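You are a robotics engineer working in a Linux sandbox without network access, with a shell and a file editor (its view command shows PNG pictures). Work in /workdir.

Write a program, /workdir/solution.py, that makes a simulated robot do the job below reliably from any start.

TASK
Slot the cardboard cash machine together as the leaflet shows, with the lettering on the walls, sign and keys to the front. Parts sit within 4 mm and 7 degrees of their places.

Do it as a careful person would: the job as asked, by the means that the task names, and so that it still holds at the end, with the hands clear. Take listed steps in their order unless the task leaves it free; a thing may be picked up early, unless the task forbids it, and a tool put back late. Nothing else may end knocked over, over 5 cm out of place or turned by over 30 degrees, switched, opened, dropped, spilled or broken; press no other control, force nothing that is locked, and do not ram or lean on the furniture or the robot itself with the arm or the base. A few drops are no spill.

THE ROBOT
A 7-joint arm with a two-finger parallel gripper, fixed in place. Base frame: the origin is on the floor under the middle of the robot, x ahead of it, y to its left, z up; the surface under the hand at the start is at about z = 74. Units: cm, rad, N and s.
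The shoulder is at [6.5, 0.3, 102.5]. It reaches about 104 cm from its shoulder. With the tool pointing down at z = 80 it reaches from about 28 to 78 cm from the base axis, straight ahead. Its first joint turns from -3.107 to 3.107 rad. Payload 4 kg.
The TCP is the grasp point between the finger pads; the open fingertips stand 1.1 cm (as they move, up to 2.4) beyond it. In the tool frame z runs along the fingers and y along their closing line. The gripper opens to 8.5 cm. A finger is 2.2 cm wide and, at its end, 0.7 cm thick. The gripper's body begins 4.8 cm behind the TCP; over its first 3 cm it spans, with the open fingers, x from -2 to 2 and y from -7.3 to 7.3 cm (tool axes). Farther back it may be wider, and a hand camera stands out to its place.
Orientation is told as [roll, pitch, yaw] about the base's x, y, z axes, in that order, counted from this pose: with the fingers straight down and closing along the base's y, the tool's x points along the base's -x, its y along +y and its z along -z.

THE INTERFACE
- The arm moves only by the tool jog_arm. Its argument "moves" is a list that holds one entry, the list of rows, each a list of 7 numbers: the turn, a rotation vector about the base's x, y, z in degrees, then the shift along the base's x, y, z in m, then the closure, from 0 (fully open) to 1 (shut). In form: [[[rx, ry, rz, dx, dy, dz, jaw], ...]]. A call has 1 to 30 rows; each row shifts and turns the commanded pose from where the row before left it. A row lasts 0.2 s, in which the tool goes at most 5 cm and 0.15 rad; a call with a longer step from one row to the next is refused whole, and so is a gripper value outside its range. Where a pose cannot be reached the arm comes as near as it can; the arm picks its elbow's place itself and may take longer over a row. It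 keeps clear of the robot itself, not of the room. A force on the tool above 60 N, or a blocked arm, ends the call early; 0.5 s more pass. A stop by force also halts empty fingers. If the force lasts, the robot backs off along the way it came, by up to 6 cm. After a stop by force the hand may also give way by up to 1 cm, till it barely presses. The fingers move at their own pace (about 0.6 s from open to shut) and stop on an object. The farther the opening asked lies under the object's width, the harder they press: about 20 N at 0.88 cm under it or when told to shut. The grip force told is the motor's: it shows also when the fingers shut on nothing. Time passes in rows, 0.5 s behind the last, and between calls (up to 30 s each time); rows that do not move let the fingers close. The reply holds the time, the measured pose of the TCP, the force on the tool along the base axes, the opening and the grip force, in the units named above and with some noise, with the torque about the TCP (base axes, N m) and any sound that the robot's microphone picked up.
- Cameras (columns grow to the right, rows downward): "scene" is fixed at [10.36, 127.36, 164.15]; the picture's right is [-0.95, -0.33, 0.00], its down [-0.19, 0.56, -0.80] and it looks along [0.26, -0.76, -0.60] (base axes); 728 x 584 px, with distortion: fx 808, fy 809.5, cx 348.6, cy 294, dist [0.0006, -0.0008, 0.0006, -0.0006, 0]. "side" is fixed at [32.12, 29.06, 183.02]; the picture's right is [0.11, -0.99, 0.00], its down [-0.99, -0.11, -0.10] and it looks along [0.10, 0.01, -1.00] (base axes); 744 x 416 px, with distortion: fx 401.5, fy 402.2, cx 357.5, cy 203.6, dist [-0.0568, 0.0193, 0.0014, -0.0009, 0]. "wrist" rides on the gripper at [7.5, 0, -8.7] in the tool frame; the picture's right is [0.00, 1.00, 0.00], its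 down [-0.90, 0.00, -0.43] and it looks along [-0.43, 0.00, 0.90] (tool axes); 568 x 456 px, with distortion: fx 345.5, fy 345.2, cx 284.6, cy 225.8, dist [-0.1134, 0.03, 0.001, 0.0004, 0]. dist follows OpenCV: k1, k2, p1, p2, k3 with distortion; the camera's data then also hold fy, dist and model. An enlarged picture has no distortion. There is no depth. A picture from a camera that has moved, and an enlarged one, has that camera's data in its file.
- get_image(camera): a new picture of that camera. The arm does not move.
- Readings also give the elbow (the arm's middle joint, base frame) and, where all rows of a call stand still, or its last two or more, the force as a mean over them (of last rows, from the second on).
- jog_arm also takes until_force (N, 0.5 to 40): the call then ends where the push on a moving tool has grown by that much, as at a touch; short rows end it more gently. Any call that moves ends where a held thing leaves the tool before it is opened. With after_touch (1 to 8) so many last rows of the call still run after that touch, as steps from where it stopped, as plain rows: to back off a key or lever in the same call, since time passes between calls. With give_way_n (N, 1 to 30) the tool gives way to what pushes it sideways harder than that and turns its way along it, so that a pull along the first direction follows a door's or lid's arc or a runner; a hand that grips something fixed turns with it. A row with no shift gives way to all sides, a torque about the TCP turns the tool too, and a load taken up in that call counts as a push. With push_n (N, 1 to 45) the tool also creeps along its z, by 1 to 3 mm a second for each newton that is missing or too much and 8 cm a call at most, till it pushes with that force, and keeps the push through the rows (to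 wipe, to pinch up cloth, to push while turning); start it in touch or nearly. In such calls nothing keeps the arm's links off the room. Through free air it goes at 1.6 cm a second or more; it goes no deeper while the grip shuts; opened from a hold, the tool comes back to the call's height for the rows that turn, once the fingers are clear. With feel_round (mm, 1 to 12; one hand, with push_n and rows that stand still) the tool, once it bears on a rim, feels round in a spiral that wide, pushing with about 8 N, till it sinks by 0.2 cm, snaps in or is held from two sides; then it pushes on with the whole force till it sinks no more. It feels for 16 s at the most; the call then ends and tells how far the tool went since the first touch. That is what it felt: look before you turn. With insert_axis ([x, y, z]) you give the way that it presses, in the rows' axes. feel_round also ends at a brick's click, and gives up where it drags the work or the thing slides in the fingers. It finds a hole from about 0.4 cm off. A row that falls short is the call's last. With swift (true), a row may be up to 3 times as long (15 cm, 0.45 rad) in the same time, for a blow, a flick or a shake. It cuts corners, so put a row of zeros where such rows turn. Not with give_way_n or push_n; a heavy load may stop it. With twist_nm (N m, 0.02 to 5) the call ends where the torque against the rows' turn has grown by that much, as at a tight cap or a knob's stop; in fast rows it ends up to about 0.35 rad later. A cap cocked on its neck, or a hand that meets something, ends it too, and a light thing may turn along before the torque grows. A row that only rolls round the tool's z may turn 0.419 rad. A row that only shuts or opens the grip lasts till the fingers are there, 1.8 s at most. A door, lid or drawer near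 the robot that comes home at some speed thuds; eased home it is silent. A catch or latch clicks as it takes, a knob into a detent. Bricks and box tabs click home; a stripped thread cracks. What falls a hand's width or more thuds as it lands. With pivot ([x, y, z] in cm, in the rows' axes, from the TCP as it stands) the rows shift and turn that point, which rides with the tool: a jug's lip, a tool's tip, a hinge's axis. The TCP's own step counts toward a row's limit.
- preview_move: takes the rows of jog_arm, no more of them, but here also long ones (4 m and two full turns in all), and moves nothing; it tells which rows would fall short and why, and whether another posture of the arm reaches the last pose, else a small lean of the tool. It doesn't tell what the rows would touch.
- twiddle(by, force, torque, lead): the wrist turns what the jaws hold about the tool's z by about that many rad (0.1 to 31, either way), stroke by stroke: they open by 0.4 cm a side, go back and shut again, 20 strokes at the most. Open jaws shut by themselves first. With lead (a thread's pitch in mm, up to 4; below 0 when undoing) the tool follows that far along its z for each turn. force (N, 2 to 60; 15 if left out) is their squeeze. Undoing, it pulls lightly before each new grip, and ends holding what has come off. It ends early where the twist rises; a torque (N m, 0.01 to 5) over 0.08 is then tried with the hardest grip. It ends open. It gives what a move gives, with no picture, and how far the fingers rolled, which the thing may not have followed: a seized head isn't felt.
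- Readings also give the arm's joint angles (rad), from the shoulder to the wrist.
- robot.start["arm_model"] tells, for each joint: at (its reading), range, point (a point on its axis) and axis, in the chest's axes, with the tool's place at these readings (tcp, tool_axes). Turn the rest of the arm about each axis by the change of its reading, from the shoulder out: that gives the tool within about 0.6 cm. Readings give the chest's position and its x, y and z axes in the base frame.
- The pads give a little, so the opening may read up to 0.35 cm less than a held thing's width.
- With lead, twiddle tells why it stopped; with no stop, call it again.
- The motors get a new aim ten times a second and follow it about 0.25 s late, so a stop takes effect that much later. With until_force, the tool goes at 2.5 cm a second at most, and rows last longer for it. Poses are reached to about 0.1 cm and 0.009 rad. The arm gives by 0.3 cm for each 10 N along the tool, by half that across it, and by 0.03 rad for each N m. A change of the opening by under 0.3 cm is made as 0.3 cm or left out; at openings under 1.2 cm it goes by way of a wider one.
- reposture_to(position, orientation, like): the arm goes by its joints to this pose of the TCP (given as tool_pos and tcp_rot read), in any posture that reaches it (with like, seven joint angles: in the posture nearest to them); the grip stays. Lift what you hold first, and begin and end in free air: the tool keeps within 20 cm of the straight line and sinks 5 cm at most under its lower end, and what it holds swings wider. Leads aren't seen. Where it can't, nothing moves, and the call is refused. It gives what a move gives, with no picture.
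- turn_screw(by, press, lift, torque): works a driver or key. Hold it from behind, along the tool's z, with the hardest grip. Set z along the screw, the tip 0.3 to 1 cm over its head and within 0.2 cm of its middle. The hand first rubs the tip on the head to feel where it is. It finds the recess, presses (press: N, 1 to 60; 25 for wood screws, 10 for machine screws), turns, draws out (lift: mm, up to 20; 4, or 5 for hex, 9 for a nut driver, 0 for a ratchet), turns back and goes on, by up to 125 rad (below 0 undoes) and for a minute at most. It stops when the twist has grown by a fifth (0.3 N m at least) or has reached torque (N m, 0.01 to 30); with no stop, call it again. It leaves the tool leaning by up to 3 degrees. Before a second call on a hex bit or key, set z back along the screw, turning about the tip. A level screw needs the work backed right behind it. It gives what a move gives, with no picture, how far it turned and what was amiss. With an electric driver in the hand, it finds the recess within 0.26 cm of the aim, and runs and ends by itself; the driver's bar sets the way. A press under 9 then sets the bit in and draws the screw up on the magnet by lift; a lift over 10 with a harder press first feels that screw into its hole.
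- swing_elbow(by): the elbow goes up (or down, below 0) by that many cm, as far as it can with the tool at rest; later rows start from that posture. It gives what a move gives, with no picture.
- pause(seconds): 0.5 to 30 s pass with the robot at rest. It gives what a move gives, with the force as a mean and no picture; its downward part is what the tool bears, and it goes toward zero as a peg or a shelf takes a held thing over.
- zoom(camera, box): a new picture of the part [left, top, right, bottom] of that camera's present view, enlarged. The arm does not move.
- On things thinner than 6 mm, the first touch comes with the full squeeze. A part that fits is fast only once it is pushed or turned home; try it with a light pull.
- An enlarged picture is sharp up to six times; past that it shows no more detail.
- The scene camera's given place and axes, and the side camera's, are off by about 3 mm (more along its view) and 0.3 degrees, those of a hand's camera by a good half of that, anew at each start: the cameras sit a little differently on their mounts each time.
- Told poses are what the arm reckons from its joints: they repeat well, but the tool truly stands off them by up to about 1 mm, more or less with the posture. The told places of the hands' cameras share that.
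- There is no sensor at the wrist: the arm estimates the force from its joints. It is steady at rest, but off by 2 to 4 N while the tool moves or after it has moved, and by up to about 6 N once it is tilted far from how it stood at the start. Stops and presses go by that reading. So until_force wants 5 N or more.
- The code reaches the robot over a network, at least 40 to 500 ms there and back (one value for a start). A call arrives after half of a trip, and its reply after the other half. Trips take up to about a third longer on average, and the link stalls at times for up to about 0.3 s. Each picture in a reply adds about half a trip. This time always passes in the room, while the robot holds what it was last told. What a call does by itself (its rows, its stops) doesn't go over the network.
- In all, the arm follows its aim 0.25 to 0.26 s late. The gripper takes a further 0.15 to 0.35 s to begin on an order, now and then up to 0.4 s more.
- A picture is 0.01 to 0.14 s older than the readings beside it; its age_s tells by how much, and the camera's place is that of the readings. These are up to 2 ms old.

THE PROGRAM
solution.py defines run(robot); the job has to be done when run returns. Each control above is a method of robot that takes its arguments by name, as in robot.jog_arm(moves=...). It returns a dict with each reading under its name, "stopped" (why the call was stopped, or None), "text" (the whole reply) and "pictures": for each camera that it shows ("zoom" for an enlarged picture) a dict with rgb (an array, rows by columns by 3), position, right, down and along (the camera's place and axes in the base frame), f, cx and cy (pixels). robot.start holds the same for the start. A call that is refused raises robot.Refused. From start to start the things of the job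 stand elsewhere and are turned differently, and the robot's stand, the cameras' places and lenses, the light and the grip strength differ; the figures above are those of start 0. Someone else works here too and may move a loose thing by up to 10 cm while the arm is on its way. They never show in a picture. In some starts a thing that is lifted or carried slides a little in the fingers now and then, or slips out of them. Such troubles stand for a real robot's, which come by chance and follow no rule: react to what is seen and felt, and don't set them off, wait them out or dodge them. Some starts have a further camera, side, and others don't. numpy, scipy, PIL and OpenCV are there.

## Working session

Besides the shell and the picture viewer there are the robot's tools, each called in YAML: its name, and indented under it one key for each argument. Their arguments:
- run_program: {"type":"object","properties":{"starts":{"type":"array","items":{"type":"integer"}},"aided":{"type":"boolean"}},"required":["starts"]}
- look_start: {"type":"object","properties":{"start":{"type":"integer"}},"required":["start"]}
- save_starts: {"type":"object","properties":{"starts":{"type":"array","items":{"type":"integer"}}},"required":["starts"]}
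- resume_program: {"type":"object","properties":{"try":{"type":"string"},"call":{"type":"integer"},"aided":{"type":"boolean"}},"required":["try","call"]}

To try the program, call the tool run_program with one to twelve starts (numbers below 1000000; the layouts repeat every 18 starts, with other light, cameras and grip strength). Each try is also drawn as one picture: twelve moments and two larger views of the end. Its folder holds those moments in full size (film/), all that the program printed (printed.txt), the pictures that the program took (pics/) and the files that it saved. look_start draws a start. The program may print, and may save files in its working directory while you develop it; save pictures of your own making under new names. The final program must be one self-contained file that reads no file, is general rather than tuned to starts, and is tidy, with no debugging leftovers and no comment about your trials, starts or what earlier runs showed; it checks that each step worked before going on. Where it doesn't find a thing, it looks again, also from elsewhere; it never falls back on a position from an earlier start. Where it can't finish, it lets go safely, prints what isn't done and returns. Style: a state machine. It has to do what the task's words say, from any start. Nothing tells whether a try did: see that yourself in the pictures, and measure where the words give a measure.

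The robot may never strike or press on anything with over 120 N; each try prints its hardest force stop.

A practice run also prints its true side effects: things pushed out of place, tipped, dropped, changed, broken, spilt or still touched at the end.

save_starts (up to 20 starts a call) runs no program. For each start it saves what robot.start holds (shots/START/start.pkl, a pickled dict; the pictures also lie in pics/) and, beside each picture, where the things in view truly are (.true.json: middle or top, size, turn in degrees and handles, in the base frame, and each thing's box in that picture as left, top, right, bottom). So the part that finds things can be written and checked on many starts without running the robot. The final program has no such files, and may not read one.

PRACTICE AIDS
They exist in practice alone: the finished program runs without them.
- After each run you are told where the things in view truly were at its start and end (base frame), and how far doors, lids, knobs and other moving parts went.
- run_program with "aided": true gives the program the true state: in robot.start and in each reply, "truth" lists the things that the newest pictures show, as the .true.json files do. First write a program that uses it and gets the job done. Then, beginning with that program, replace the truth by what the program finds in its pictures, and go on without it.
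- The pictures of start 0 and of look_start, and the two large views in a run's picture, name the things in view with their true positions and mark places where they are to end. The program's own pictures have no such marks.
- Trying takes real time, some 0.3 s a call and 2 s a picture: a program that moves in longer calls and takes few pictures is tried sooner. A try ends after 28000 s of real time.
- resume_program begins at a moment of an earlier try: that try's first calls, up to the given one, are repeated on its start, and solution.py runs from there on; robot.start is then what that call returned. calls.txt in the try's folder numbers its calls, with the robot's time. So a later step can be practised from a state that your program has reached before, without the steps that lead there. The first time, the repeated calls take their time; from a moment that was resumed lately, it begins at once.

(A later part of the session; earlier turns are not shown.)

```bash
cd /workdir && cat src/c_vision.py src/d_arm.py
```

```text
# ----------------------------------------------------------------------------
# Pictures, and fitting shapes to their edges
# ----------------------------------------------------------------------------

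class View:
    """A picture with its camera. `mount` corrects the camera's told pose."""

    def __init__(self, picture, mount=None, hand=()):
        axes = np.array([picture[k] for k in ('right', 'down', 'along')], float).T
        self.told = pose(picture['position'], Rotation.from_matrix(axes).as_matrix())
        self.T = self.told if mount is None else self.told @ mount
        self.f = np.array([picture['f'], picture.get('fy', picture['f'])])
        self.centre = np.array([picture['cx'], picture['cy']])
        self.dist = picture.get('dist')
        self.rgb = cv2.GaussianBlur(np.asarray(picture['rgb'], np.float32), (0, 0), 0.7)
        self.size = np.array(self.rgb.shape[1::-1])
        self.hand = list(hand)

    @property
    def eye(self):
        return self.T[:3, 3]

    def project(self, points, T=None):
        p = apply(inv(self.T if T is None else T), points)
        xy = p[..., :2] / np.maximum(p[..., 2:], 1e-3)
        if self.dist is not None:
            k1, k2, p1, p2 = self.dist[:4]
            x, y = xy[..., 0], xy[..., 1]
            r2 = np.minimum(x * x + y * y, 2.0)
            xy = xy * (1 + k1 * r2 + k2 * r2 * r2)[..., None] + np.stack(
                [2 * p1 * x * y + p2 * (r2 + 2 * x * x), p1 * (r2 + 2 * y * y) + 2 * p2 * x * y], -1)
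        return xy * self.f + self.centre

    def onto(self, pixels, height):
        """The points at this height that the pixels show."""
        xy = (np.reshape(pixels, (-1, 2)) - self.centre) / self.f
        if self.dist is not None:
            xy = cv2.undistortPoints(xy[:, None], np.eye(3), np.array(self.dist, float))[:, 0]
        rays = np.c_[xy, np.ones(len(xy))] @ self.T[:3, :3].T
        return self.eye + rays * ((height - self.eye[2]) / rays[:, 2:])

    def shows(self, pixels, margin=3):
        return ((pixels > margin) & (pixels < self.size - 1 - margin)).all(-1)

    def sample(self, pixels, image=None):
        at = np.asarray(pixels, np.float32)
        return cv2.remap(self.rgb if image is None else image, at[..., 0], at[..., 1],
                         cv2.INTER_LINEAR, borderMode=cv2.BORDER_REPLICATE)

    def sees(self, points, bodies):
        """Which points are in the picture and hidden neither by a body nor by the hand."""
        seen = self.shows(self.project(points))
        for shape, T in [*bodies, *self.hand]:
            if seen.any():
                seen[seen] = ~shape.blocks(T, points[seen], self.eye)
        return seen


class Edges:
    """The picture's contrast across each visible edge point of a shape."""

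    def __init__(self, view, shape, T, basis, bodies, most):
        self.view = view
        p, along, n1, n2 = shape.edges.transpose(1, 0, 2)
        to_eye = unit(apply(inv(T), view.eye) - p)
        f1, f2 = (n1 * to_eye).sum(1), (n2 * to_eye).sum(1)
        outline = f1 * f2 < 0
        crease = (np.minimum(f1, f2) > 0.12) & ((n1 * n2).sum(1) < 0.75)
        i = np.flatnonzero((outline | crease) & (np.abs((along * to_eye).sum(1)) < 0.97))
        i = thinned(i[view.shows(view.project(apply(T, p[i])))], 3 * most)
        i = thinned(i[view.sees(apply(T, p[i]), [(shape, T), *bodies])], most)
        self.points = p[i]
        if not len(i):
            return
        self.pixels = view.project(apply(T, self.points))
        tangent = view.project(apply(T, self.points + 0.1 * along[i])) - self.pixels
        self.normals = unit(tangent[:, ::-1] * [1, -1])
        outward = view.project(apply(T, self.points + 0.05 * (n1 + n2)[i])) - self.pixels
        self.normals *= np.where((outward * self.normals).sum(1) < 0, -1, 1)[:, None]
        self.slopes = np.stack([self.offsets(T @ step(b * 0.05), self.pixels) / 0.05
                                for b in basis.T], 1)
        magnification = view.f[0] / norm(apply(T, self.points) - view.eye, axis=1)
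        self.noise = np.hypot(0.5, 0.01 * magnification)
        self.blur = max(1.0, self.noise.mean())
        self.reach = int(np.clip(3 * np.percentile(norm(self.slopes, axis=1), 90), 6 * self.blur, 90))
        line = self.pixels[:, None] + np.arange(-self.reach - 1, self.reach + 2)[:, None] \
            * self.normals[:, None]
        profile = np.mean([view.sample(line + s * tangent[:, None]) for s in (-1, -0.5, 0, 0.5, 1)], 0)
        change = norm(profile[:, 2:] - profile[:, :-2], axis=2)
        self.contrast = change / (profile[:, 1:-1].mean(2) + 60) * view.shows(line[:, 1:-1], 1)
        self.response = self.contrast / (self.contrast + 0.12)

    def offsets(self, T, pixels):
        return ((self.view.project(apply(T, self.points)) - pixels) * self.normals).sum(1)

    def score(self, trials, blur):
        """The summed response for each trial error of the pose."""
        r = self.response
        if blur > 1:
            r = cv2.GaussianBlur(maximum_filter1d(r, int(blur) | 1, axis=1), (0, 1), blur / 2)
        at = np.clip(np.rint(self.slopes @ trials.T) + self.reach, 0, 2 * self.reach).astype(int)
        return np.take_along_axis(r, at, 1).sum(0)

    def peaks(self, expected, width):
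        """The offset and the strength of the best edge near each expected offset."""
        c = self.contrast
        left, mid, right = c[:, :-2], c[:, 1:-1], c[:, 2:]
        at = np.arange(1, 2 * self.reach) - self.reach \
            + 0.5 * (left - right) / np.minimum(left - 2 * mid + right, -1e-6)
        strength = self.response[:, 1:-1] * ((mid >= left) & (mid > right) & (mid > 0.035))
        worth = strength * np.exp(-0.5 * ((at - expected[:, None]) / width) ** 2)
        rows, best = np.arange(len(c)), worth.argmax(1)
        return at[rows, best], worth[rows, best]


class Fit:
    """A shape's pose, refined from a guess so that its edges meet those in the views.

    basis: the guess's likely errors, in the shape's frame (see spread).
    support: the share of the visible edge points that found an edge.
    doubt: what is left of the basis after the fit.
    """

    def __init__(self, shape, guess, basis, views, bodies=(), most=260):
        self.T, self.support, self.count, self.doubt = guess, 0.0, 0, basis
        self.matches = []
        total = np.zeros(basis.shape[1])
        for scale in (1.0, 0.25, 0.0):
            sets = [Edges(v, shape, self.T, basis * max(scale, 0.05), bodies, most) for v in views]
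            sets = [s for s in sets if len(s.points)]
            if not sets:
                return
            u = self.search(sets, total, scale) if scale else np.zeros_like(total)
            u = self.settle(sets, u, total, max(scale, 0.05), basis)
            total += u * max(scale, 0.05)
            self.T = self.T @ step(basis @ u * max(scale, 0.05))

    @staticmethod
    def search(sets, total, scale):
        """Sample poses, ever closer round the best ones."""
        rng = np.random.default_rng(0)
        count = sum(len(s.points) for s in sets)
        size = np.median(np.concatenate([norm(s.slopes, axis=1) for s in sets]))
        best = np.zeros((1, len(total)))
        for width in (1.2, 0.5, 0.22, 0.1, 0.05):
            trials = best[rng.integers(len(best), size=700)] + width * rng.normal(size=(700, len(total)))
            trials = np.vstack([best, trials])
            score = sum(s.score(trials, 0.4 * width * size) for s in sets) / count
            score -= 0.004 * ((total + scale * trials) ** 2).sum(1)
            best = trials[np.argsort(-score)[:24 if width > 0.2 else 6]]
        return best[0]

    def settle(self, sets, u, total, scale, basis):
        """Weighted least squares on the nearest edges. Each view may see the shape a little fat."""
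        n = len(u)
        own = np.repeat(np.eye(len(sets)), [len(s.points) for s in sets], 0)
        noise = np.concatenate([s.noise for s in sets])
        slopes = np.hstack([np.vstack([s.slopes for s in sets]), own * noise[:, None]])
        trust = 1 / noise ** 2 / (own @ np.maximum(1, own.sum(0) / 50))
        prior = np.r_[np.full(n, scale), np.ones(len(sets))]
        u = np.r_[u, np.zeros(len(sets))]
        for width in (2.5, 1.8, 1.3, 1.3, 1.3):
            expected = np.split(slopes @ u, np.cumsum(own.sum(0)).astype(int)[:-1])
            found = [s.peaks(e, width * s.blur) for s, e in zip(sets, expected)]
            at, worth = (np.concatenate(v) for v in zip(*found))
            weighted = slopes.T * worth * trust
            hessian = weighted @ slopes + np.diag(prior ** 2)
            u = np.linalg.solve(hessian, weighted @ at - np.r_[scale * total, np.zeros(len(sets))])
        self.count, self.support = len(at), np.mean(worth > 0.15)
        self.doubt = basis * scale @ np.linalg.cholesky(np.linalg.inv(hessian)[:n, :n])
        self.matches = [(s.view, s.points, s.pixels + s.normals * a[:, None], s.normals, w)
                        for s, (a, w) in zip(sets, found)]
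        return u[:n]


def calibrate(sightings, T, pads):
    """The base's pose and the correction of the hand camera's mount.

    sightings: (view, fit) of the base from several sides; pads: (view, fit, tool pose).
    """
    def error(view, fit, body, mount, shift, degrees):
        d = unstep(inv(fit.T) @ view.T @ inv(view.told @ mount) @ body)
        noise = np.hstack([fit.doubt, spread(shift, degrees, pivot=apply(inv(fit.T), view.eye))])
        return np.linalg.solve(np.linalg.cholesky(noise @ noise.T), d)

    def misfit(d):
        body, mount = T @ step(d[:6]), step(d[6:])
        return np.concatenate([*(error(v, f, body, mount, 0.05, 0.06) for v, f in sightings),
                               *(error(v, f, tool, mount, 0.015, 0.1) for v, f, tool in pads),
                               unstep(body)[3:5] / 0.0005, d[6:9] / 0.3, d[9:] / 0.005])

    d = least_squares(misfit, np.zeros(12), loss='soft_l1', f_scale=2, x_scale=[1, 1, 1, .03, .03, .03] * 2).x
    return T @ step(d[:6]), step(d[6:])



# ----------------------------------------------------------------------------
# The arm
# ----------------------------------------------------------------------------

DOWN = np.diag([-1.0, 1.0, -1.0])
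UPPER_ARM, FOREARM, WRIST = 42.08, 31.43, 30.95


class Setback(Exception):
    """A step did not work as planned."""


@lru_cache(None)
def limb(length):
    return Shape(Prism('z', -5, length + 5, circle(0, 0, 12, 8)))


class Chain:
    """The arm's kinematics, from the model that the robot tells."""

    def __init__(self, start):
        model = start['arm_model']
        chest = pose(start['chest position'], np.array(start['chest axes']).T)
        self.at, self.range = np.array(model['at']), np.array(model['range'])
        self.points = apply(chest, model['point'])
        self.axes = unit(np.array(model['axis']) @ chest[:3, :3].T)
        self.tool = chest @ pose(model['tcp'], Rotation.from_matrix(np.array(model['tool_axes']).T).as_matrix())
        self.shoulder = np.r_[self.points[0, :2], self.points[1, 2]]

    def stretch(self, tools):
        """For tool poses and a raised elbow: the wrist's distance from the shoulder, its bend and its roll."""
        y, z = tools[..., :3, 1], tools[..., :3, 2]
        out = tools[..., :3, 3] - WRIST * z - self.shoulder
        distance = norm(out, axis=-1, keepdims=True)
        up = unit(Z - unit(out) * unit(out)[..., 2:])
        along = (FOREARM ** 2 - UPPER_ARM ** 2 + distance ** 2) / (2 * distance)
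        forearm = unit(along * unit(out) - np.sqrt((FOREARM ** 2 - along ** 2).clip(0)) * up)
        hinge = np.cross(up, out)
        hinge = unit(hinge - (forearm + z) * (hinge * z).sum(-1, keepdims=True)
                     / (1 + (forearm * z).sum(-1, keepdims=True)))
        roll = np.arctan2((np.cross(hinge, y) * z).sum(-1), -(hinge * y).sum(-1))
        swivel = np.cross(forearm, z)
        roll_alone = np.arctan2((np.cross(swivel, y) * z).sum(-1), -(swivel * y).sum(-1))
        bend = np.arccos((forearm * z).sum(-1).clip(-1, 1))
        return distance[..., 0], bend, np.where(bend > 0.5, roll_alone, roll)

    def within_reach(self, T, nearest, farthest):
        """The pose, shifted level toward the shoulder or away from it as far as the reach demands."""
        out = T[:3, 3] - WRIST * T[:3, 2] - self.shoulder
        level = np.sqrt(max(np.clip(norm(out), nearest, farthest) ** 2 - out[2] ** 2, 0))
        return shifted(T, np.r_[unit(out[:2]) * level - out[:2], 0])

    def forward(self, joints):
        """The tool's pose, and a point on each joint's axis with its direction."""
        T, points, axes = np.eye(4), [], []
        for p, a, R in zip(self.points, self.axes,
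                           Rotation.from_rotvec(self.axes * (joints - self.at)[:, None]).as_matrix()):
            points.append(apply(T, p))
            axes.append(T[:3, :3] @ a)
            T = T @ pose(p - R @ p, R)
        return T @ self.tool, np.array(points), np.array(axes)

    def limbs(self, joints):
        """The arm's links as bodies, from the stand to the wrist."""
        points = self.forward(joints)[1]
        ends = [self.shoulder - 40 * Z, self.shoulder, points[3], points[5]]
        return [(limb(round(norm(b - a))), pose(a, Rotation.align_vectors([b - a], [Z])[0].as_matrix()))
                for a, b in zip(ends, ends[1:])]

    def solve(self, goal, joints):
        """Joint angles near the given ones that reach the goal, or None."""
        for _ in range(80):
            T, points, axes = self.forward(joints)
            error = np.r_[(goal - T)[:3, 3] / 30, Rotation.from_matrix(goal[:3, :3] @ T[:3, :3].T).as_rotvec()]
            if norm(error) < 0.001:
                return joints
            J = np.vstack([np.cross(axes, T[:3, 3] - points).T / 30, axes.T])
            change = J.T @ np.linalg.solve(J @ J.T + 1e-4 * np.eye(6), error)
            joints = np.clip(joints + change * min(1, 0.3 / np.abs(change).max()), *self.range.T)
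        return None

    def upright(self, goal):
        """A posture for the goal with the elbow up and the joints clear of their stops."""
        heading = np.arctan2(*(goal[:2, 3] - self.shoulder[:2])[::-1])
        found = [self.solve(goal, np.array([heading + e / 2, 0.6, e, 1.2, -e / 2, 1.2, last]))
                 for e in (0, 0.5, -0.5) for last in (-2, 0, 2)]
        return min((q for q in found if q is not None), default=None, key=lambda q: abs(q[2]) + 0.2 * abs(q[4])
                   - 4 * min(0.3, np.minimum(q - self.range[:, 0], self.range[:, 1] - q).min()))


class Arm:
    """Moves the tool through poses, and keeps the latest readings."""

    def __init__(self, robot):
        self.robot, self.chain, self.jaw = robot, Chain(robot.start), 0.0
        self.note(robot.start)

    def note(self, reply):
        self.tool = pose(reply['tool_pos'], Rotation.from_euler('xyz', reply['tcp_rot']).as_matrix() @ DOWN)
        self.joints = np.array(reply['joint angles'])
        self.width, self.force = reply['gripper_width'], np.array(reply['contact_force'])

    def rows(self, poses, stride, radians):
        rows, last = [], self.tool
        for T in poses:
            shift = (T - last)[:3, 3]
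            rotation = Rotation.from_matrix(T[:3, :3] @ last[:3, :3].T).as_rotvec()
            n = max(1, int(np.ceil(max(norm(shift) / stride, norm(rotation) / radians))))
            rows += [np.r_[np.degrees(rotation) / n, shift / 100 / n, self.jaw].tolist()] * n
            last = T
        return rows

    def reaches(self, way, then=()):
        """Whether the arm can follow the way, and then go through further poses."""
        rows = self.rows([*thinned(np.array(way), 30 - len(then)), *then], 100, 3.2)
        return 'fall short' not in self.robot.preview_move(moves=[rows])['text']

    def move(self, *poses, stride=4.6, **options):
        """Go through the poses. Tells whether nothing stopped the arm."""
        rows = self.rows(poses, stride, 0.145)
        for i in range(0, len(rows), 30):
            reply = self.robot.jog_arm(moves=[rows[i:i + 30]], **options)
            self.note(reply)
            if reply['stopped'] or 'out of reach' in reply['text']:
                return False
        return True

    def set_jaw(self, width):
        """The opening for the moves to come; at 0 the fingers shut on what is between them."""
        self.jaw = float(np.clip(1 - width / 8.55, 0, 1)) if width < OPEN else 0.0

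    def grip(self, width):
        self.set_jaw(width)
        self.move(self.tool)

    def reposture(self, goal):
        joints = self.chain.upright(goal)
        if joints is None:
            raise Setback('no posture reaches the goal')
        angles = Rotation.from_matrix(goal[:3, :3] @ DOWN).as_euler('xyz')
        self.note(self.robot.reposture_to(position=goal[:3, 3].tolist(), orientation=angles.tolist(),
                                          like=joints.tolist()))


class Eyes:
    """Takes pictures, and keeps what is known of the cameras' true poses."""

    def __init__(self, robot, arm):
        self.robot, self.arm = robot, arm
        self.lenses = {name: View(robot.start['pictures'][name]) for name in ('wrist', 'scene')}
        self.mounts = {name: np.eye(4) for name in self.lenses}
        self.on_hand = inv(arm.tool) @ self.lenses['wrist'].told

    def camera(self, name, tool):
        return (tool @ self.on_hand if name == 'wrist' else self.lenses[name].told) @ self.mounts[name]

    def pixels(self, name, points, tool):
        return self.lenses[name].project(points, self.camera(name, tool))

    def look(self, name, points=None):
        """A view of a camera: whole, or enlarged round the points."""
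        if points is None:
            picture = self.robot.get_image(camera=name)['pictures'][name]
        else:
            size = self.lenses[name].size
            pixels = self.pixels(name, points, self.arm.tool).clip(0, size)
            low, high = pixels.min(0), pixels.max(0)
            half = size * np.clip(((high - low + 8) / size).max(), 1 / 6, 0.98) / 2
            middle = np.clip((low + high) / 2, half, size - half)
            box = np.rint(np.r_[middle - half, middle + half]).astype(int).tolist()
            picture = self.robot.zoom(camera=name, box=box)['pictures']['zoom']
        view = View(picture, self.mounts[name])
        if name == 'wrist':
            self.arm.tool = view.told @ inv(self.on_hand)
        view.hand = [(hand(round(self.arm.width, 1), name != 'wrist'), self.arm.tool)]
        if name != 'wrist':
            view.hand += self.arm.chain.limbs(self.arm.joints)
        return view
```

```bash
cd /workdir && cat src/e_plan.py src/e_qgrasp.py src/f_find.py
```

```text
# ----------------------------------------------------------------------------
# Ways through the air
# ----------------------------------------------------------------------------

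NEAREST, FARTHEST = 25.5, 73.0
SURFACE = 74.0
CRUISE = SURFACE + 8.5


def swing_and_twist(T):
    """The tool's lean from straight down, as a rotation vector, and its turn about the vertical."""
    lean = unit(np.cross(-Z, T[:3, 2])) * np.arccos(np.clip(-T[2, 2], -1, 1))
    R = Rotation.from_rotvec(-lean).as_matrix() @ T[:3, :3] @ DOWN
    return lean, np.arctan2(R[1, 0], R[0, 0])


class Pilot:
    """Brings the hand, with what it holds, to a pose: up, across and down."""

    def __init__(self, arm):
        self.arm, self.chain = arm, arm.chain

    def legs(self, start, goal, height, turns):
        (lean0, twist0), (lean1, twist1) = swing_and_twist(start), swing_and_twist(goal)
        twist = (twist1 - twist0 + np.pi) % (2 * np.pi) - np.pi + 2 * np.pi * turns
        a, b = (shifted(T, (0, 0, max(0, height - T[2, 3]))) for T in (start, goal))
        n = int(np.ceil(max(norm((b - a)[:3, 3]) / 4.2, np.hypot(twist, norm(lean1 - lean0)) / 0.135, 1)))
        far = np.clip(self.chain.stretch(np.array([start, goal]))[0] + (0.5, 0), 71.5, FARTHEST + 0.2)
        near = np.clip(self.chain.stretch(np.array([start, goal]))[0], 0, 29)

        def limited(T, share):
            return self.chain.within_reach(T, *(np.interp(share, (0, 1), v) for v in (near, far)))

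        def vertical(A, B, share):
            count = int(np.ceil(abs(B[2, 3] - A[2, 3]) / 4.2))
            return [limited(between(A, B, (i + 1) / count), share) for i in range(count)]

        across = []
        for s in np.arange(1, n + 1) / n:
            lean = Rotation.from_rotvec(lean0 + s * (lean1 - lean0)).as_matrix()
            across.append(limited(pose((a + s * (b - a))[:3, 3],
                                       lean @ turn(Z, np.degrees(twist0 + s * twist)) @ DOWN), s))
        return vertical(start, a, 0), across, vertical(b, goal, 1)

    def plan(self, start, goal, turns, movers, obstacles):
        """The lowest way that is clear. movers: shapes with their poses in the tool's frame."""
        def gaps(T):
            return np.array([obstacles.gap(shape, T @ at, 1.6) for shape, at in movers])

        def hanging(T):
            return T[2, 3] - min(apply(T @ at, shape.corners)[:, 2].min() for shape, at in movers)

        first, last = (np.minimum(gaps(T), 0.4) - 0.12 for T in (start, goal))
        lowest = max(start[2, 3], goal[2, 3])
        if norm((goal - start)[:2, 3]) > 4:
            lowest = max(lowest, CRUISE + max(hanging(start), hanging(goal)))
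        for height in lowest + np.arange(0, 32, 2.0):
            up, across, down = self.legs(start, goal, height, turns)
            legs = (([start, *up][-1:] + across, 1.5), (up, first), (down, last))
            if all((gaps(T) > need).all() for leg, need in legs for T in leg):
                return [*up, *up[-1:], *across, *across[-1:], *down][:-1] + [goal]
        return None

    def ways(self, goal):
        """Whole turns to add to the shortest twist, the likeliest first."""
        start = self.arm.tool
        twist = (swing_and_twist(goal)[1] - swing_and_twist(start)[1] + np.pi) % (2 * np.pi) - np.pi
        wrists = [T[:3, 3] - WRIST * T[:3, 2] - self.chain.shoulder for T in (start, goal)]
        heading = np.diff(np.unwrap([np.arctan2(w[1], w[0]) for w in wrists]))[0]
        roll = self.arm.joints[6] + self.arm.joints[4] * np.cos(self.arm.joints[5]) + twist - heading
        return sorted((0, -1, 1), key=lambda turns: abs(roll + 2 * np.pi * turns) + 0.1 * abs(turns))[:2]

    def fly(self, goal, obstacles, movers, then=()):
        """Go to the goal in a posture from which the poses in `then` can be reached."""
        for turns in self.ways(goal):
            way = self.plan(self.arm.tool, goal, turns, movers, obstacles)
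            if way and self.arm.reaches(way, then):
                return self.arm.move(*way)
        return self.fly_by_joints(goal, obstacles, movers, then)

    def fly_by_joints(self, goal, obstacles, movers, then):
        """Change the posture high above everything, then come down."""
        height = obstacles.high[1:, 2].max() + 10 + max(norm(s.high - s.low) for s, _ in movers[1:] or [(PADS, 0)])
        high = [self.chain.within_reach(shifted(T, (0, 0, max(0, height - T[2, 3]))), 32, 62)
                for T in (self.arm.tool, goal)]
        way = self.plan(self.arm.tool, high[0], 0, movers, obstacles)
        if way is None or not self.arm.move(*way):
            return False
        self.arm.reposture(high[1])
        way = self.plan(self.arm.tool, goal, 0, movers, obstacles)
        if way is None or not self.arm.reaches(way, then):
            raise Setback('no clear way for the arm')
        return self.arm.move(*way)

    def vantage(self, target, distance, heading, camera):
        """A tool pose from which the hand's camera has the target above the fingers in its picture."""
        R = turn(Z, heading) @ DOWN
        T = pose(-R @ (distance * unit((-0.25, 0, 1)) + camera[:3, 3]), R)
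        axis = np.cross(Z, self.chain.shoulder - target)
        leaning = np.array([pose(target, turn(axis, lean)) @ T for lean in sorted(range(-24, 49, 4), key=abs)])
        reach, bend, _ = self.chain.stretch(leaning)
        return leaning[np.argmax((reach > 30) & (reach < 71) & (bend < 1.9))]


# ----------------------------------------------------------------------------
# Choosing how to hold a part
# ----------------------------------------------------------------------------

STEEPEST = 66
HOVER = 1.2


@lru_cache(None)
def holds(part):
    """Tool poses in the part's frame that pinch it, with their widths and how poorly each one holds."""
    tools, widths, costs = [], [], []
    weight = part.shape.skin[0][:, 0].mean(0)
    for prism, at in part.pinches:
        width = prism.hi - prism.lo
        uv = grid(prism.low + 0.04, prism.high, 0.12, 0)[:, :2]
        uv = uv[prism.encloses(uv)]
        middle = (prism.axes @ apply(inv(at), weight))[:2]
        for angle in np.radians(np.arange(0, 360, 7.5)):
            ahead, aside = np.array([np.cos(angle), np.sin(angle)]), np.array([-np.sin(angle), np.cos(angle)])
            s, t = uv @ ahead, uv @ aside
            z = np.r_[ahead, 0] @ prism.axes
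            for offset in (t.min() + t.max()) / 2 + np.arange(-12, 13) * np.clip(np.ptp(t) / 8, 0.4, 0.9):
                strip = np.abs(t - offset) < 1.05
                for depth in (0.6, 0.8, 1.05, 1.4, 1.8, 2.3, 2.8) if strip.any() else ():
                    reach = s[strip].min() + depth
                    patch = uv[strip & (s < reach - 0.1)]
                    if len(patch) < 14 or reach > s[strip].max() + 0.6:
                        continue
                    centre = patch.mean(0)
                    cost = 0.5 / norm(patch.std(0)) + 0.1 * norm(centre - middle) \
                        + 0.8 * abs(centre @ aside - offset) + 0.3 * max(0, reach - centre @ ahead - 1.3)
                    tcp = np.r_[ahead * (reach - tip(width)) + aside * offset, 0] @ prism.axes
                    for y in (prism.axes[2], -prism.axes[2]):
                        tools.append(at @ pose(tcp, np.c_[np.cross(y, z), y, z]))
                        widths.append(width)
                        costs.append(cost)
    return np.array(tools), np.array(widths), np.array(costs)


class Grasp:
    """tool: the tool's pose in the part's frame. taken, goal: the part's poses when gripped and when let go.

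    way: the part's offsets from the goal as it goes in. opening, release: the openings before and after.
    """

    def __init__(self, tool, width, taken, goal, way, opening, release, cost):
        self.tool, self.width, self.taken, self.goal, self.way = tool, width, taken, goal, way
        self.opening, self.release, self.cost = opening, release, cost


def along(way, height):
    """The offset at a height of a way that leads down."""
    return np.r_[[np.interp(height, way[::-1, 2], way[::-1, i]) for i in (0, 1)], height]


def strain(chain, tools):
    """How awkward each tool pose is for the arm: infinite where it cannot be taken."""
    lean = np.degrees(np.arccos((-tools[:, 2, 2]).clip(-1, 1)))
    reach, bend, roll = chain.stretch(tools)
    cost = 0.004 * lean + 0.12 * (reach - 69.5).clip(0) + 0.08 * (30 - reach).clip(0) \
        + 2 * (bend - 1.8).clip(0) + 0.8 * (np.abs(roll) - 2.3).clip(0)
    return np.where((lean < STEEPEST) & (reach > NEAREST) & (reach < FARTHEST) & (bend < 1.98), cost, np.inf)


def room(obstacles, opening, poses):
    """The least gap, up to 0.5 cm, that the hand leaves at any of the poses."""
    shape, least = hand(round(min(opening, OPEN), 1)), 0.5
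    for T in poses:
        least = min(least, obstacles.gap(shape, T, 0.5)) if least > 0.1 else least
    return least


def best_opening(obstacles, tool, width, gaps):
    """The most room that the open hand can have on its way in to a pose, and the opening for it."""
    way = [tool @ pose((0, 0, -back)) for back in (0, 1.5, 3.5)]
    most, opening = max((round(room(obstacles, w, way), 2), -w) for w in np.clip(width + 2 * np.array(gaps), 1.3, OPEN))
    return most, -opening


def choose_grasp(chain, part, here, taken, goals, way, bodies):
    """The best grasp that takes the part from here along a way into one of the goals, or None."""
    tools, widths, costs = holds(part)
    tips = np.array([np.c_[np.full_like(widths, x), s * (widths / 2 + y), tip(widths) - z, np.ones_like(widths)]
                     for x, y, z in ((0.75, 0.2, 0), (-0.75, 0.2, 0), (1.1, 0.6, 0.4), (-1.1, 0.6, 0.4))
                     for s in (-1, 1)])
    tips = np.einsum('nij,knj->nki', tools[:, :3], tips)
    others, at_pick, at_taken, *at_goals = (Obstacles([*bodies, *[(part.shape, T)] * (T is not None)])
                                            for T in (None, here, taken, *goals))

    def priced(T, obstacles, lift, costs):
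        costs = costs + (strain(chain, T @ tools) + strain(chain, shifted(T @ tools, lift))) / 2
        usable = np.flatnonzero(np.isfinite(costs))
        if len(usable):
            costs[usable[obstacles.gaps(apply(T, tips[usable]), 0.2).min(1) < 0.12]] = np.inf
        return costs

    @lru_cache(None)
    def picking(i):
        if room(at_taken, widths[i] + 0.3, [taken @ tools[i]]) < 0.12:
            return 0, OPEN
        return best_opening(at_pick, taken @ tools[i], widths[i], (0.3, 0.5, 0.75, 1.1))

    def placing(g, i):
        tool = goals[g] @ tools[i]
        held = room(others, widths[i], [shifted(tool, along(way, z)) for z in np.arange(0, way[0, 2] + 1, 2.0)])
        if held < 0.12:
            return 0, OPEN
        most, opening = best_opening(at_goals[g], tool, widths[i], (0.3, 0.55))
        return min(most, held), opening

    costs = priced(taken, at_taken, 2.5 * Z, costs)
    table = np.array([priced(T, at, way[0] + HOVER * Z, costs + 0.3 * (1 + (T @ tools)[:, 2, 2]))
                      for T, at in zip(goals, at_goals)])
    best = None
    for flat in np.argsort(table, axis=None)[:min(np.isfinite(table).sum(), 1500)]:
        g, i = np.unravel_index(flat, table.shape)
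        if best and table[g, i] > best.cost - 0.05:
            break
        first, opening = picking(i)
        last, release = placing(g, i) if first >= 0.12 else (0, OPEN)
        cost = table[g, i] + 1.5 * sum(max(0, min(0.45, (OPEN - widths[i]) / 2) - r) for r in (first, last))
        if last >= 0.12 and (best is None or cost < best.cost):
            best = Grasp(tools[i], widths[i], taken, goals[g], way, opening, release, cost)
    return best


def tipped(chain, part, here):
    """The pose of a standing panel when it leans a little toward the robot, as its rails allow."""
    normal = part.shape.prisms[0].axes[2]
    toward = normal * np.sign(normal @ apply(inv(here), chain.shoulder))
    foot = pose((0, 0, part.shape.low[2] + 0.4))
    return here @ foot @ pose(R=turn(np.cross(Z, toward), 2.5)) @ inv(foot)


# ----------------------------------------------------------------------------
# Finding things
# ----------------------------------------------------------------------------

def racked():
    """The kit as it is laid out on its mat, in its own frame."""
    return [(BASE, np.eye(4)), (CUTTING_MAT, np.eye(4)), *((p.shape, p.rack) for p in PARTS if p.rack is not None)]


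def find_kit(view):
    """The kit's rough pose, from the blue mat with the brown base on it."""
    xs, ys = np.arange(-70.0, 130), np.arange(-130.0, 130)
    ground = np.stack([*np.meshgrid(xs, ys), np.full((len(ys), len(xs)), SURFACE + 1.5)], -1)
    pixels = view.project(ground)
    rgb = view.sample(pixels) + 8
    blue = np.log(rgb[..., 2] / rgb[..., 0])
    shown = view.shows(pixels)
    blue = (shown & (blue > np.mean(np.percentile(blue[shown], (80, 99.3))))).astype(np.float32)
    around = np.stack([*np.meshgrid(np.arange(-50.0, 51), np.arange(-50.0, 51)), np.zeros((101, 101))], -1)
    guesses = []
    for heading in range(0, 360, 3):
        p = around @ turn(Z, heading)

        def inside(shape, margin):
            return ((p > shape.low - margin) & (p < shape.high + margin))[..., :2].all(-1)

        template = 3.0 * inside(CUTTING_MAT, 0) - 2.0 * inside(CUTTING_MAT, 8) - 4.0 * inside(BASE, 0)
        _, score, _, (i, j) = cv2.minMaxLoc(cv2.matchTemplate(blue, template.astype(np.float32), cv2.TM_CCORR))
        guesses.append((-score, xs[i + 50], ys[j + 50], heading))
    kit, fits = Group(racked()), []
    for _, x, y, heading in sorted(guesses)[:4]:
        guess = pose((x, y, SURFACE - TABLE), turn(Z, heading))
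        rough = Fit(kit, guess, spread((1.5, 1.5, 0.2), (0.1, 0.1, 3)), [view], most=700)
        fits.append(Fit(kit, rough.T, spread(0.3, (0.2, 0.2, 0.4)), [view], most=700))
    return max(fits, key=lambda fit: fit.support)


# Ranges of log(red / green), log(blue / green) and log(brightness), counted from the mat's colour.
COLOURS = {
    'red': ((0.52, 9), (-0.55, 0.25), (-1.3, 9)),
    'yellow': ((0.15, 0.55), (-9, -0.72), (-0.8, 9)),
    'green': ((-0.4, 0.14), (-9, -0.75), (-0.3, 9)),
    'mint': ((-0.05, 0.17), (-0.65, -0.3), (-0.9, 9)),
    'blue': ((-9, -0.1), (-0.1, 0.4), (0.0, 9)),
    'purple': ((0.25, 0.9), (0.1, 9), (-1.2, 9)),
    'orange': ((0.45, 1.1), (-1.1, -0.45), (-0.9, 9)),
    'card': ((0.22, 0.62), (-0.85, -0.36), (-1.3, 9)),
    'white': ((0.06, 0.33), (-0.38, -0.12), (-0.5, 9)),
    'metal': ((0.08, 0.42), (-0.42, -0.04), (-9, 9)),
}


class Tints:
    """How well each pixel of a view goes with each colour, from -1 to 1."""

    def __init__(self, view, kit, bodies):
        self.view = view
        logs = np.log(view.rgb + 8)
        tone = np.stack([logs[..., 0] - logs[..., 1], logs[..., 2] - logs[..., 1], logs.max(2)], -1)
        ground = apply(kit, grid(CUTTING_MAT.low, CUTTING_MAT.high, 1.0, MAT))
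        pixels = view.project(ground)[view.sees(ground, bodies)]
        mat = view.sample(pixels[None], tone)[0] if len(pixels) else np.zeros((0, 3))
        mat = mat[mat[:, 1] - mat[:, 0] > 0.15]
        self.tone = tone - (np.median(mat, 0) if len(mat) > 10 else (-0.14, 0.17, 4.8))
        self.per_cm = view.f[0] / norm(view.onto(view.size / 2, kit[2, 3] + MAT) - view.eye)
        self.maps = {}

    def of(self, colour):
        if colour not in self.maps:
            fits = np.full(self.tone.shape[:2], 0.0)
            if colour in COLOURS:
                low, high = np.array(COLOURS[colour]).T
                fits = (np.minimum(self.tone - low, high - self.tone).min(2) / 0.04).clip(-1, 1)
            if colour == 'white':
                fits = np.minimum(fits, self.standing_out())
            self.maps[colour] = fits.astype(np.float32)
        return self.maps[colour]

    def standing_out(self):
        """How much brighter each pixel is than any long stretch of the picture that it lies in."""
        light = self.tone[..., 2].astype(np.float32)
        small = cv2.resize(light, None, fx=4 / self.per_cm, fy=4 / self.per_cm, interpolation=cv2.INTER_AREA)
        ground = np.full_like(small, -9)
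        for a in np.radians(np.arange(0, 180, 15)):
            dx, dy = round(14 * np.cos(a)), round(14 * np.sin(a))
            line = cv2.line(np.zeros((29, 29), np.uint8), (14 - dx, 14 - dy), (14 + dx, 14 + dy), 1)
            ground = np.maximum(ground, cv2.morphologyEx(small, cv2.MORPH_OPEN, line))
        return ((light - cv2.resize(ground, light.shape[::-1]) - 0.05) / 0.08).clip(-0.1, 1)

    def match(self, shape, poses):
        """For each pose: the share of the shape's skin that shows its colour, less the share that does not."""
        rows, colours = shape.skin
        chosen = thinned(np.flatnonzero(colours != 'any'), 220)
        (points, normals), colours = rows[chosen].transpose(1, 0, 2), colours[chosen]
        R, p = poses[:, :3, :3], poses[:, :3, 3]
        facing = (np.einsum('nij,ni->nj', R, unit(self.view.eye - p)) @ normals.T).clip(0)
        pixels = self.view.project(points @ R.transpose(0, 2, 1) + p[:, None])
        facing *= self.view.shows(pixels) * np.where(np.isin(colours, ('green', 'blue')), 3, 1)
        return sum((self.view.sample(pixels[:, colours == c], self.of(c)) * facing[:, colours == c]).sum(1)
                   for c in set(colours)) * 4 / len(points)


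def grid(low, high, spacing, z):
    x, y = np.meshgrid(*(np.arange(low[i], high[i], spacing) for i in (0, 1)))
    return np.c_[x.ravel(), y.ravel(), np.full(x.size, z)]


ATTITUDES = [np.eye(3), turn(Y, 90), turn(X, 90), turn(Y, -90), turn(X, -90), turn(X, 180)]


def ground_under(points):
    over = [((points > shape.low) & (points < shape.high))[..., :2].all(-1) for shape in (BASE, CUTTING_MAT)]
    return np.select(over, (0.0, MAT), TABLE)


def resting(shape, poses):
    """The poses, in the kit's frame, raised or lowered till the shape touches the base, the mat or the table."""
    points = thinned(shape.edges[:, 0], 240) @ poses[:, :3, :3].transpose(0, 2, 1) + poses[:, None, :3, 3]
    poses = poses.copy()
    poses[:, 2, 3] += (ground_under(points) - points[..., 2]).max(1)
    return poses


def spots(colour, height, tints, kit, bodies):
    """Free places at a height of the kit's frame that show a colour in the views, the likeliest first."""
    points = apply(kit, grid(CUTTING_MAT.low - 14, CUTTING_MAT.high + 14, 0.5, height))
    total, seen = np.zeros(len(points)), np.zeros(len(points))
    for t in tints:
        fits = t.of(colour).clip(0)
        peak = cv2.GaussianBlur(fits, (0, 0), 0.6 * t.per_cm) - cv2.blur(fits, (int(14 * t.per_cm),) * 2)
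        pixels = t.view.project(points)
        shown = t.view.shows(pixels)
        total[shown] += peak[tuple(pixels[shown].astype(int).T[::-1])]
        seen += shown
    worth = total / (seen + 0.7)
    points = points[np.argsort(-worth)[:np.sum(worth > 0.06)]]
    for shape, T in bodies:
        if shape not in (ROOM, CUTTING_MAT):
            points = points[shape.gaps(T, points) > 0.5]
    found = []
    while len(points) and len(found) < 3:
        found.append(apply(inv(kit), points[0]))
        points = points[norm(points - points[0], axis=1) > 3]
    return found


def guesses(shape, attitude, spot, tints, kit):
    """Resting poses that best cover the shape's colours, with the origin of its attitude near a spot."""
    rng = np.random.default_rng(0)

    def scattered(poses, copies, shift, lean, twist):
        poses = np.repeat(poses, copies, 0)
        turns = rng.normal(size=(len(poses), 3)) * np.radians([lean, lean, twist])
        poses[:, :3, :3] = Rotation.from_rotvec(turns).as_matrix() @ poses[:, :3, :3]
        poses[:, :2, 3] += rng.normal(size=(len(poses), 2)) * shift
        return poses

    found = []
    for heading in range(0, 360, 60):
        poses = (pose(spot, turn(Z, heading)) @ attitude)[None]
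        for copies, shift, lean, twist in ((200, 0.9, 3, 20), (15, 0.45, 6, 10), (15, 0.2, 4, 5)):
            poses = resting(shape, np.vstack([poses, scattered(poses, copies, shift, lean, twist)]))
            score = sum(t.match(shape, kit @ poses).clip(0) for t in tints)
            poses = poses[np.argsort(-score)[:8]]
        found.append((score.max(), kit @ poses[0]))
    found.sort(key=lambda f: -f[0])
    return [T for score, T in found[:3] if score > 0.7 * found[0][0]]


def likeness(shape, fit, tints):
    """How well a fitted shape agrees with the views, in its edges and in its colours: about 1 at best."""
    matches = sorted(t.match(shape, fit.T[None])[0] for t in tints)
    return fit.support * np.interp(np.mean(matches[-2:]), (-0.3, 0.15, 1.5), (0, 0.9, 1.2))


def search(part, tints, kit, bodies):
    """The pose of a part that lies anywhere on or near the mat, or None. Upright is tried first."""
    shape, views, obstacles = part.shape, [t.view for t in tints], Obstacles(bodies)
    rows, colours = shape.skin
    colour = next(c for c in COLOURS if c in colours)
    best, worth = None, 0.55
    for R in ATTITUDES:
        patch = rows[colours == colour, 0] @ R.T
        attitude = pose(-np.r_[patch[:, :2].mean(0), 0], R)
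        height = MAT + np.percentile(patch[:, 2], 70) - (shape.corners @ R.T)[:, 2].min()
        for spot in spots(colour, height, tints, kit, bodies):
            for T in guesses(shape, attitude, spot, tints, kit):
                rough = Fit(shape, T, spread(0.25, 6), views, bodies, 120)
                fit = Fit(shape, rough.T, spread(0.1, 3), views, bodies, 120)
                like = likeness(shape, fit, tints)
                if like > worth and obstacles.gap(shape, fit.T, 0.1) > -0.4:
                    best, worth = fit.T, like
            if worth > 0.82:
                return best
        worth += 0.05 * (best is not None and R is ATTITUDES[0])
    return best
```

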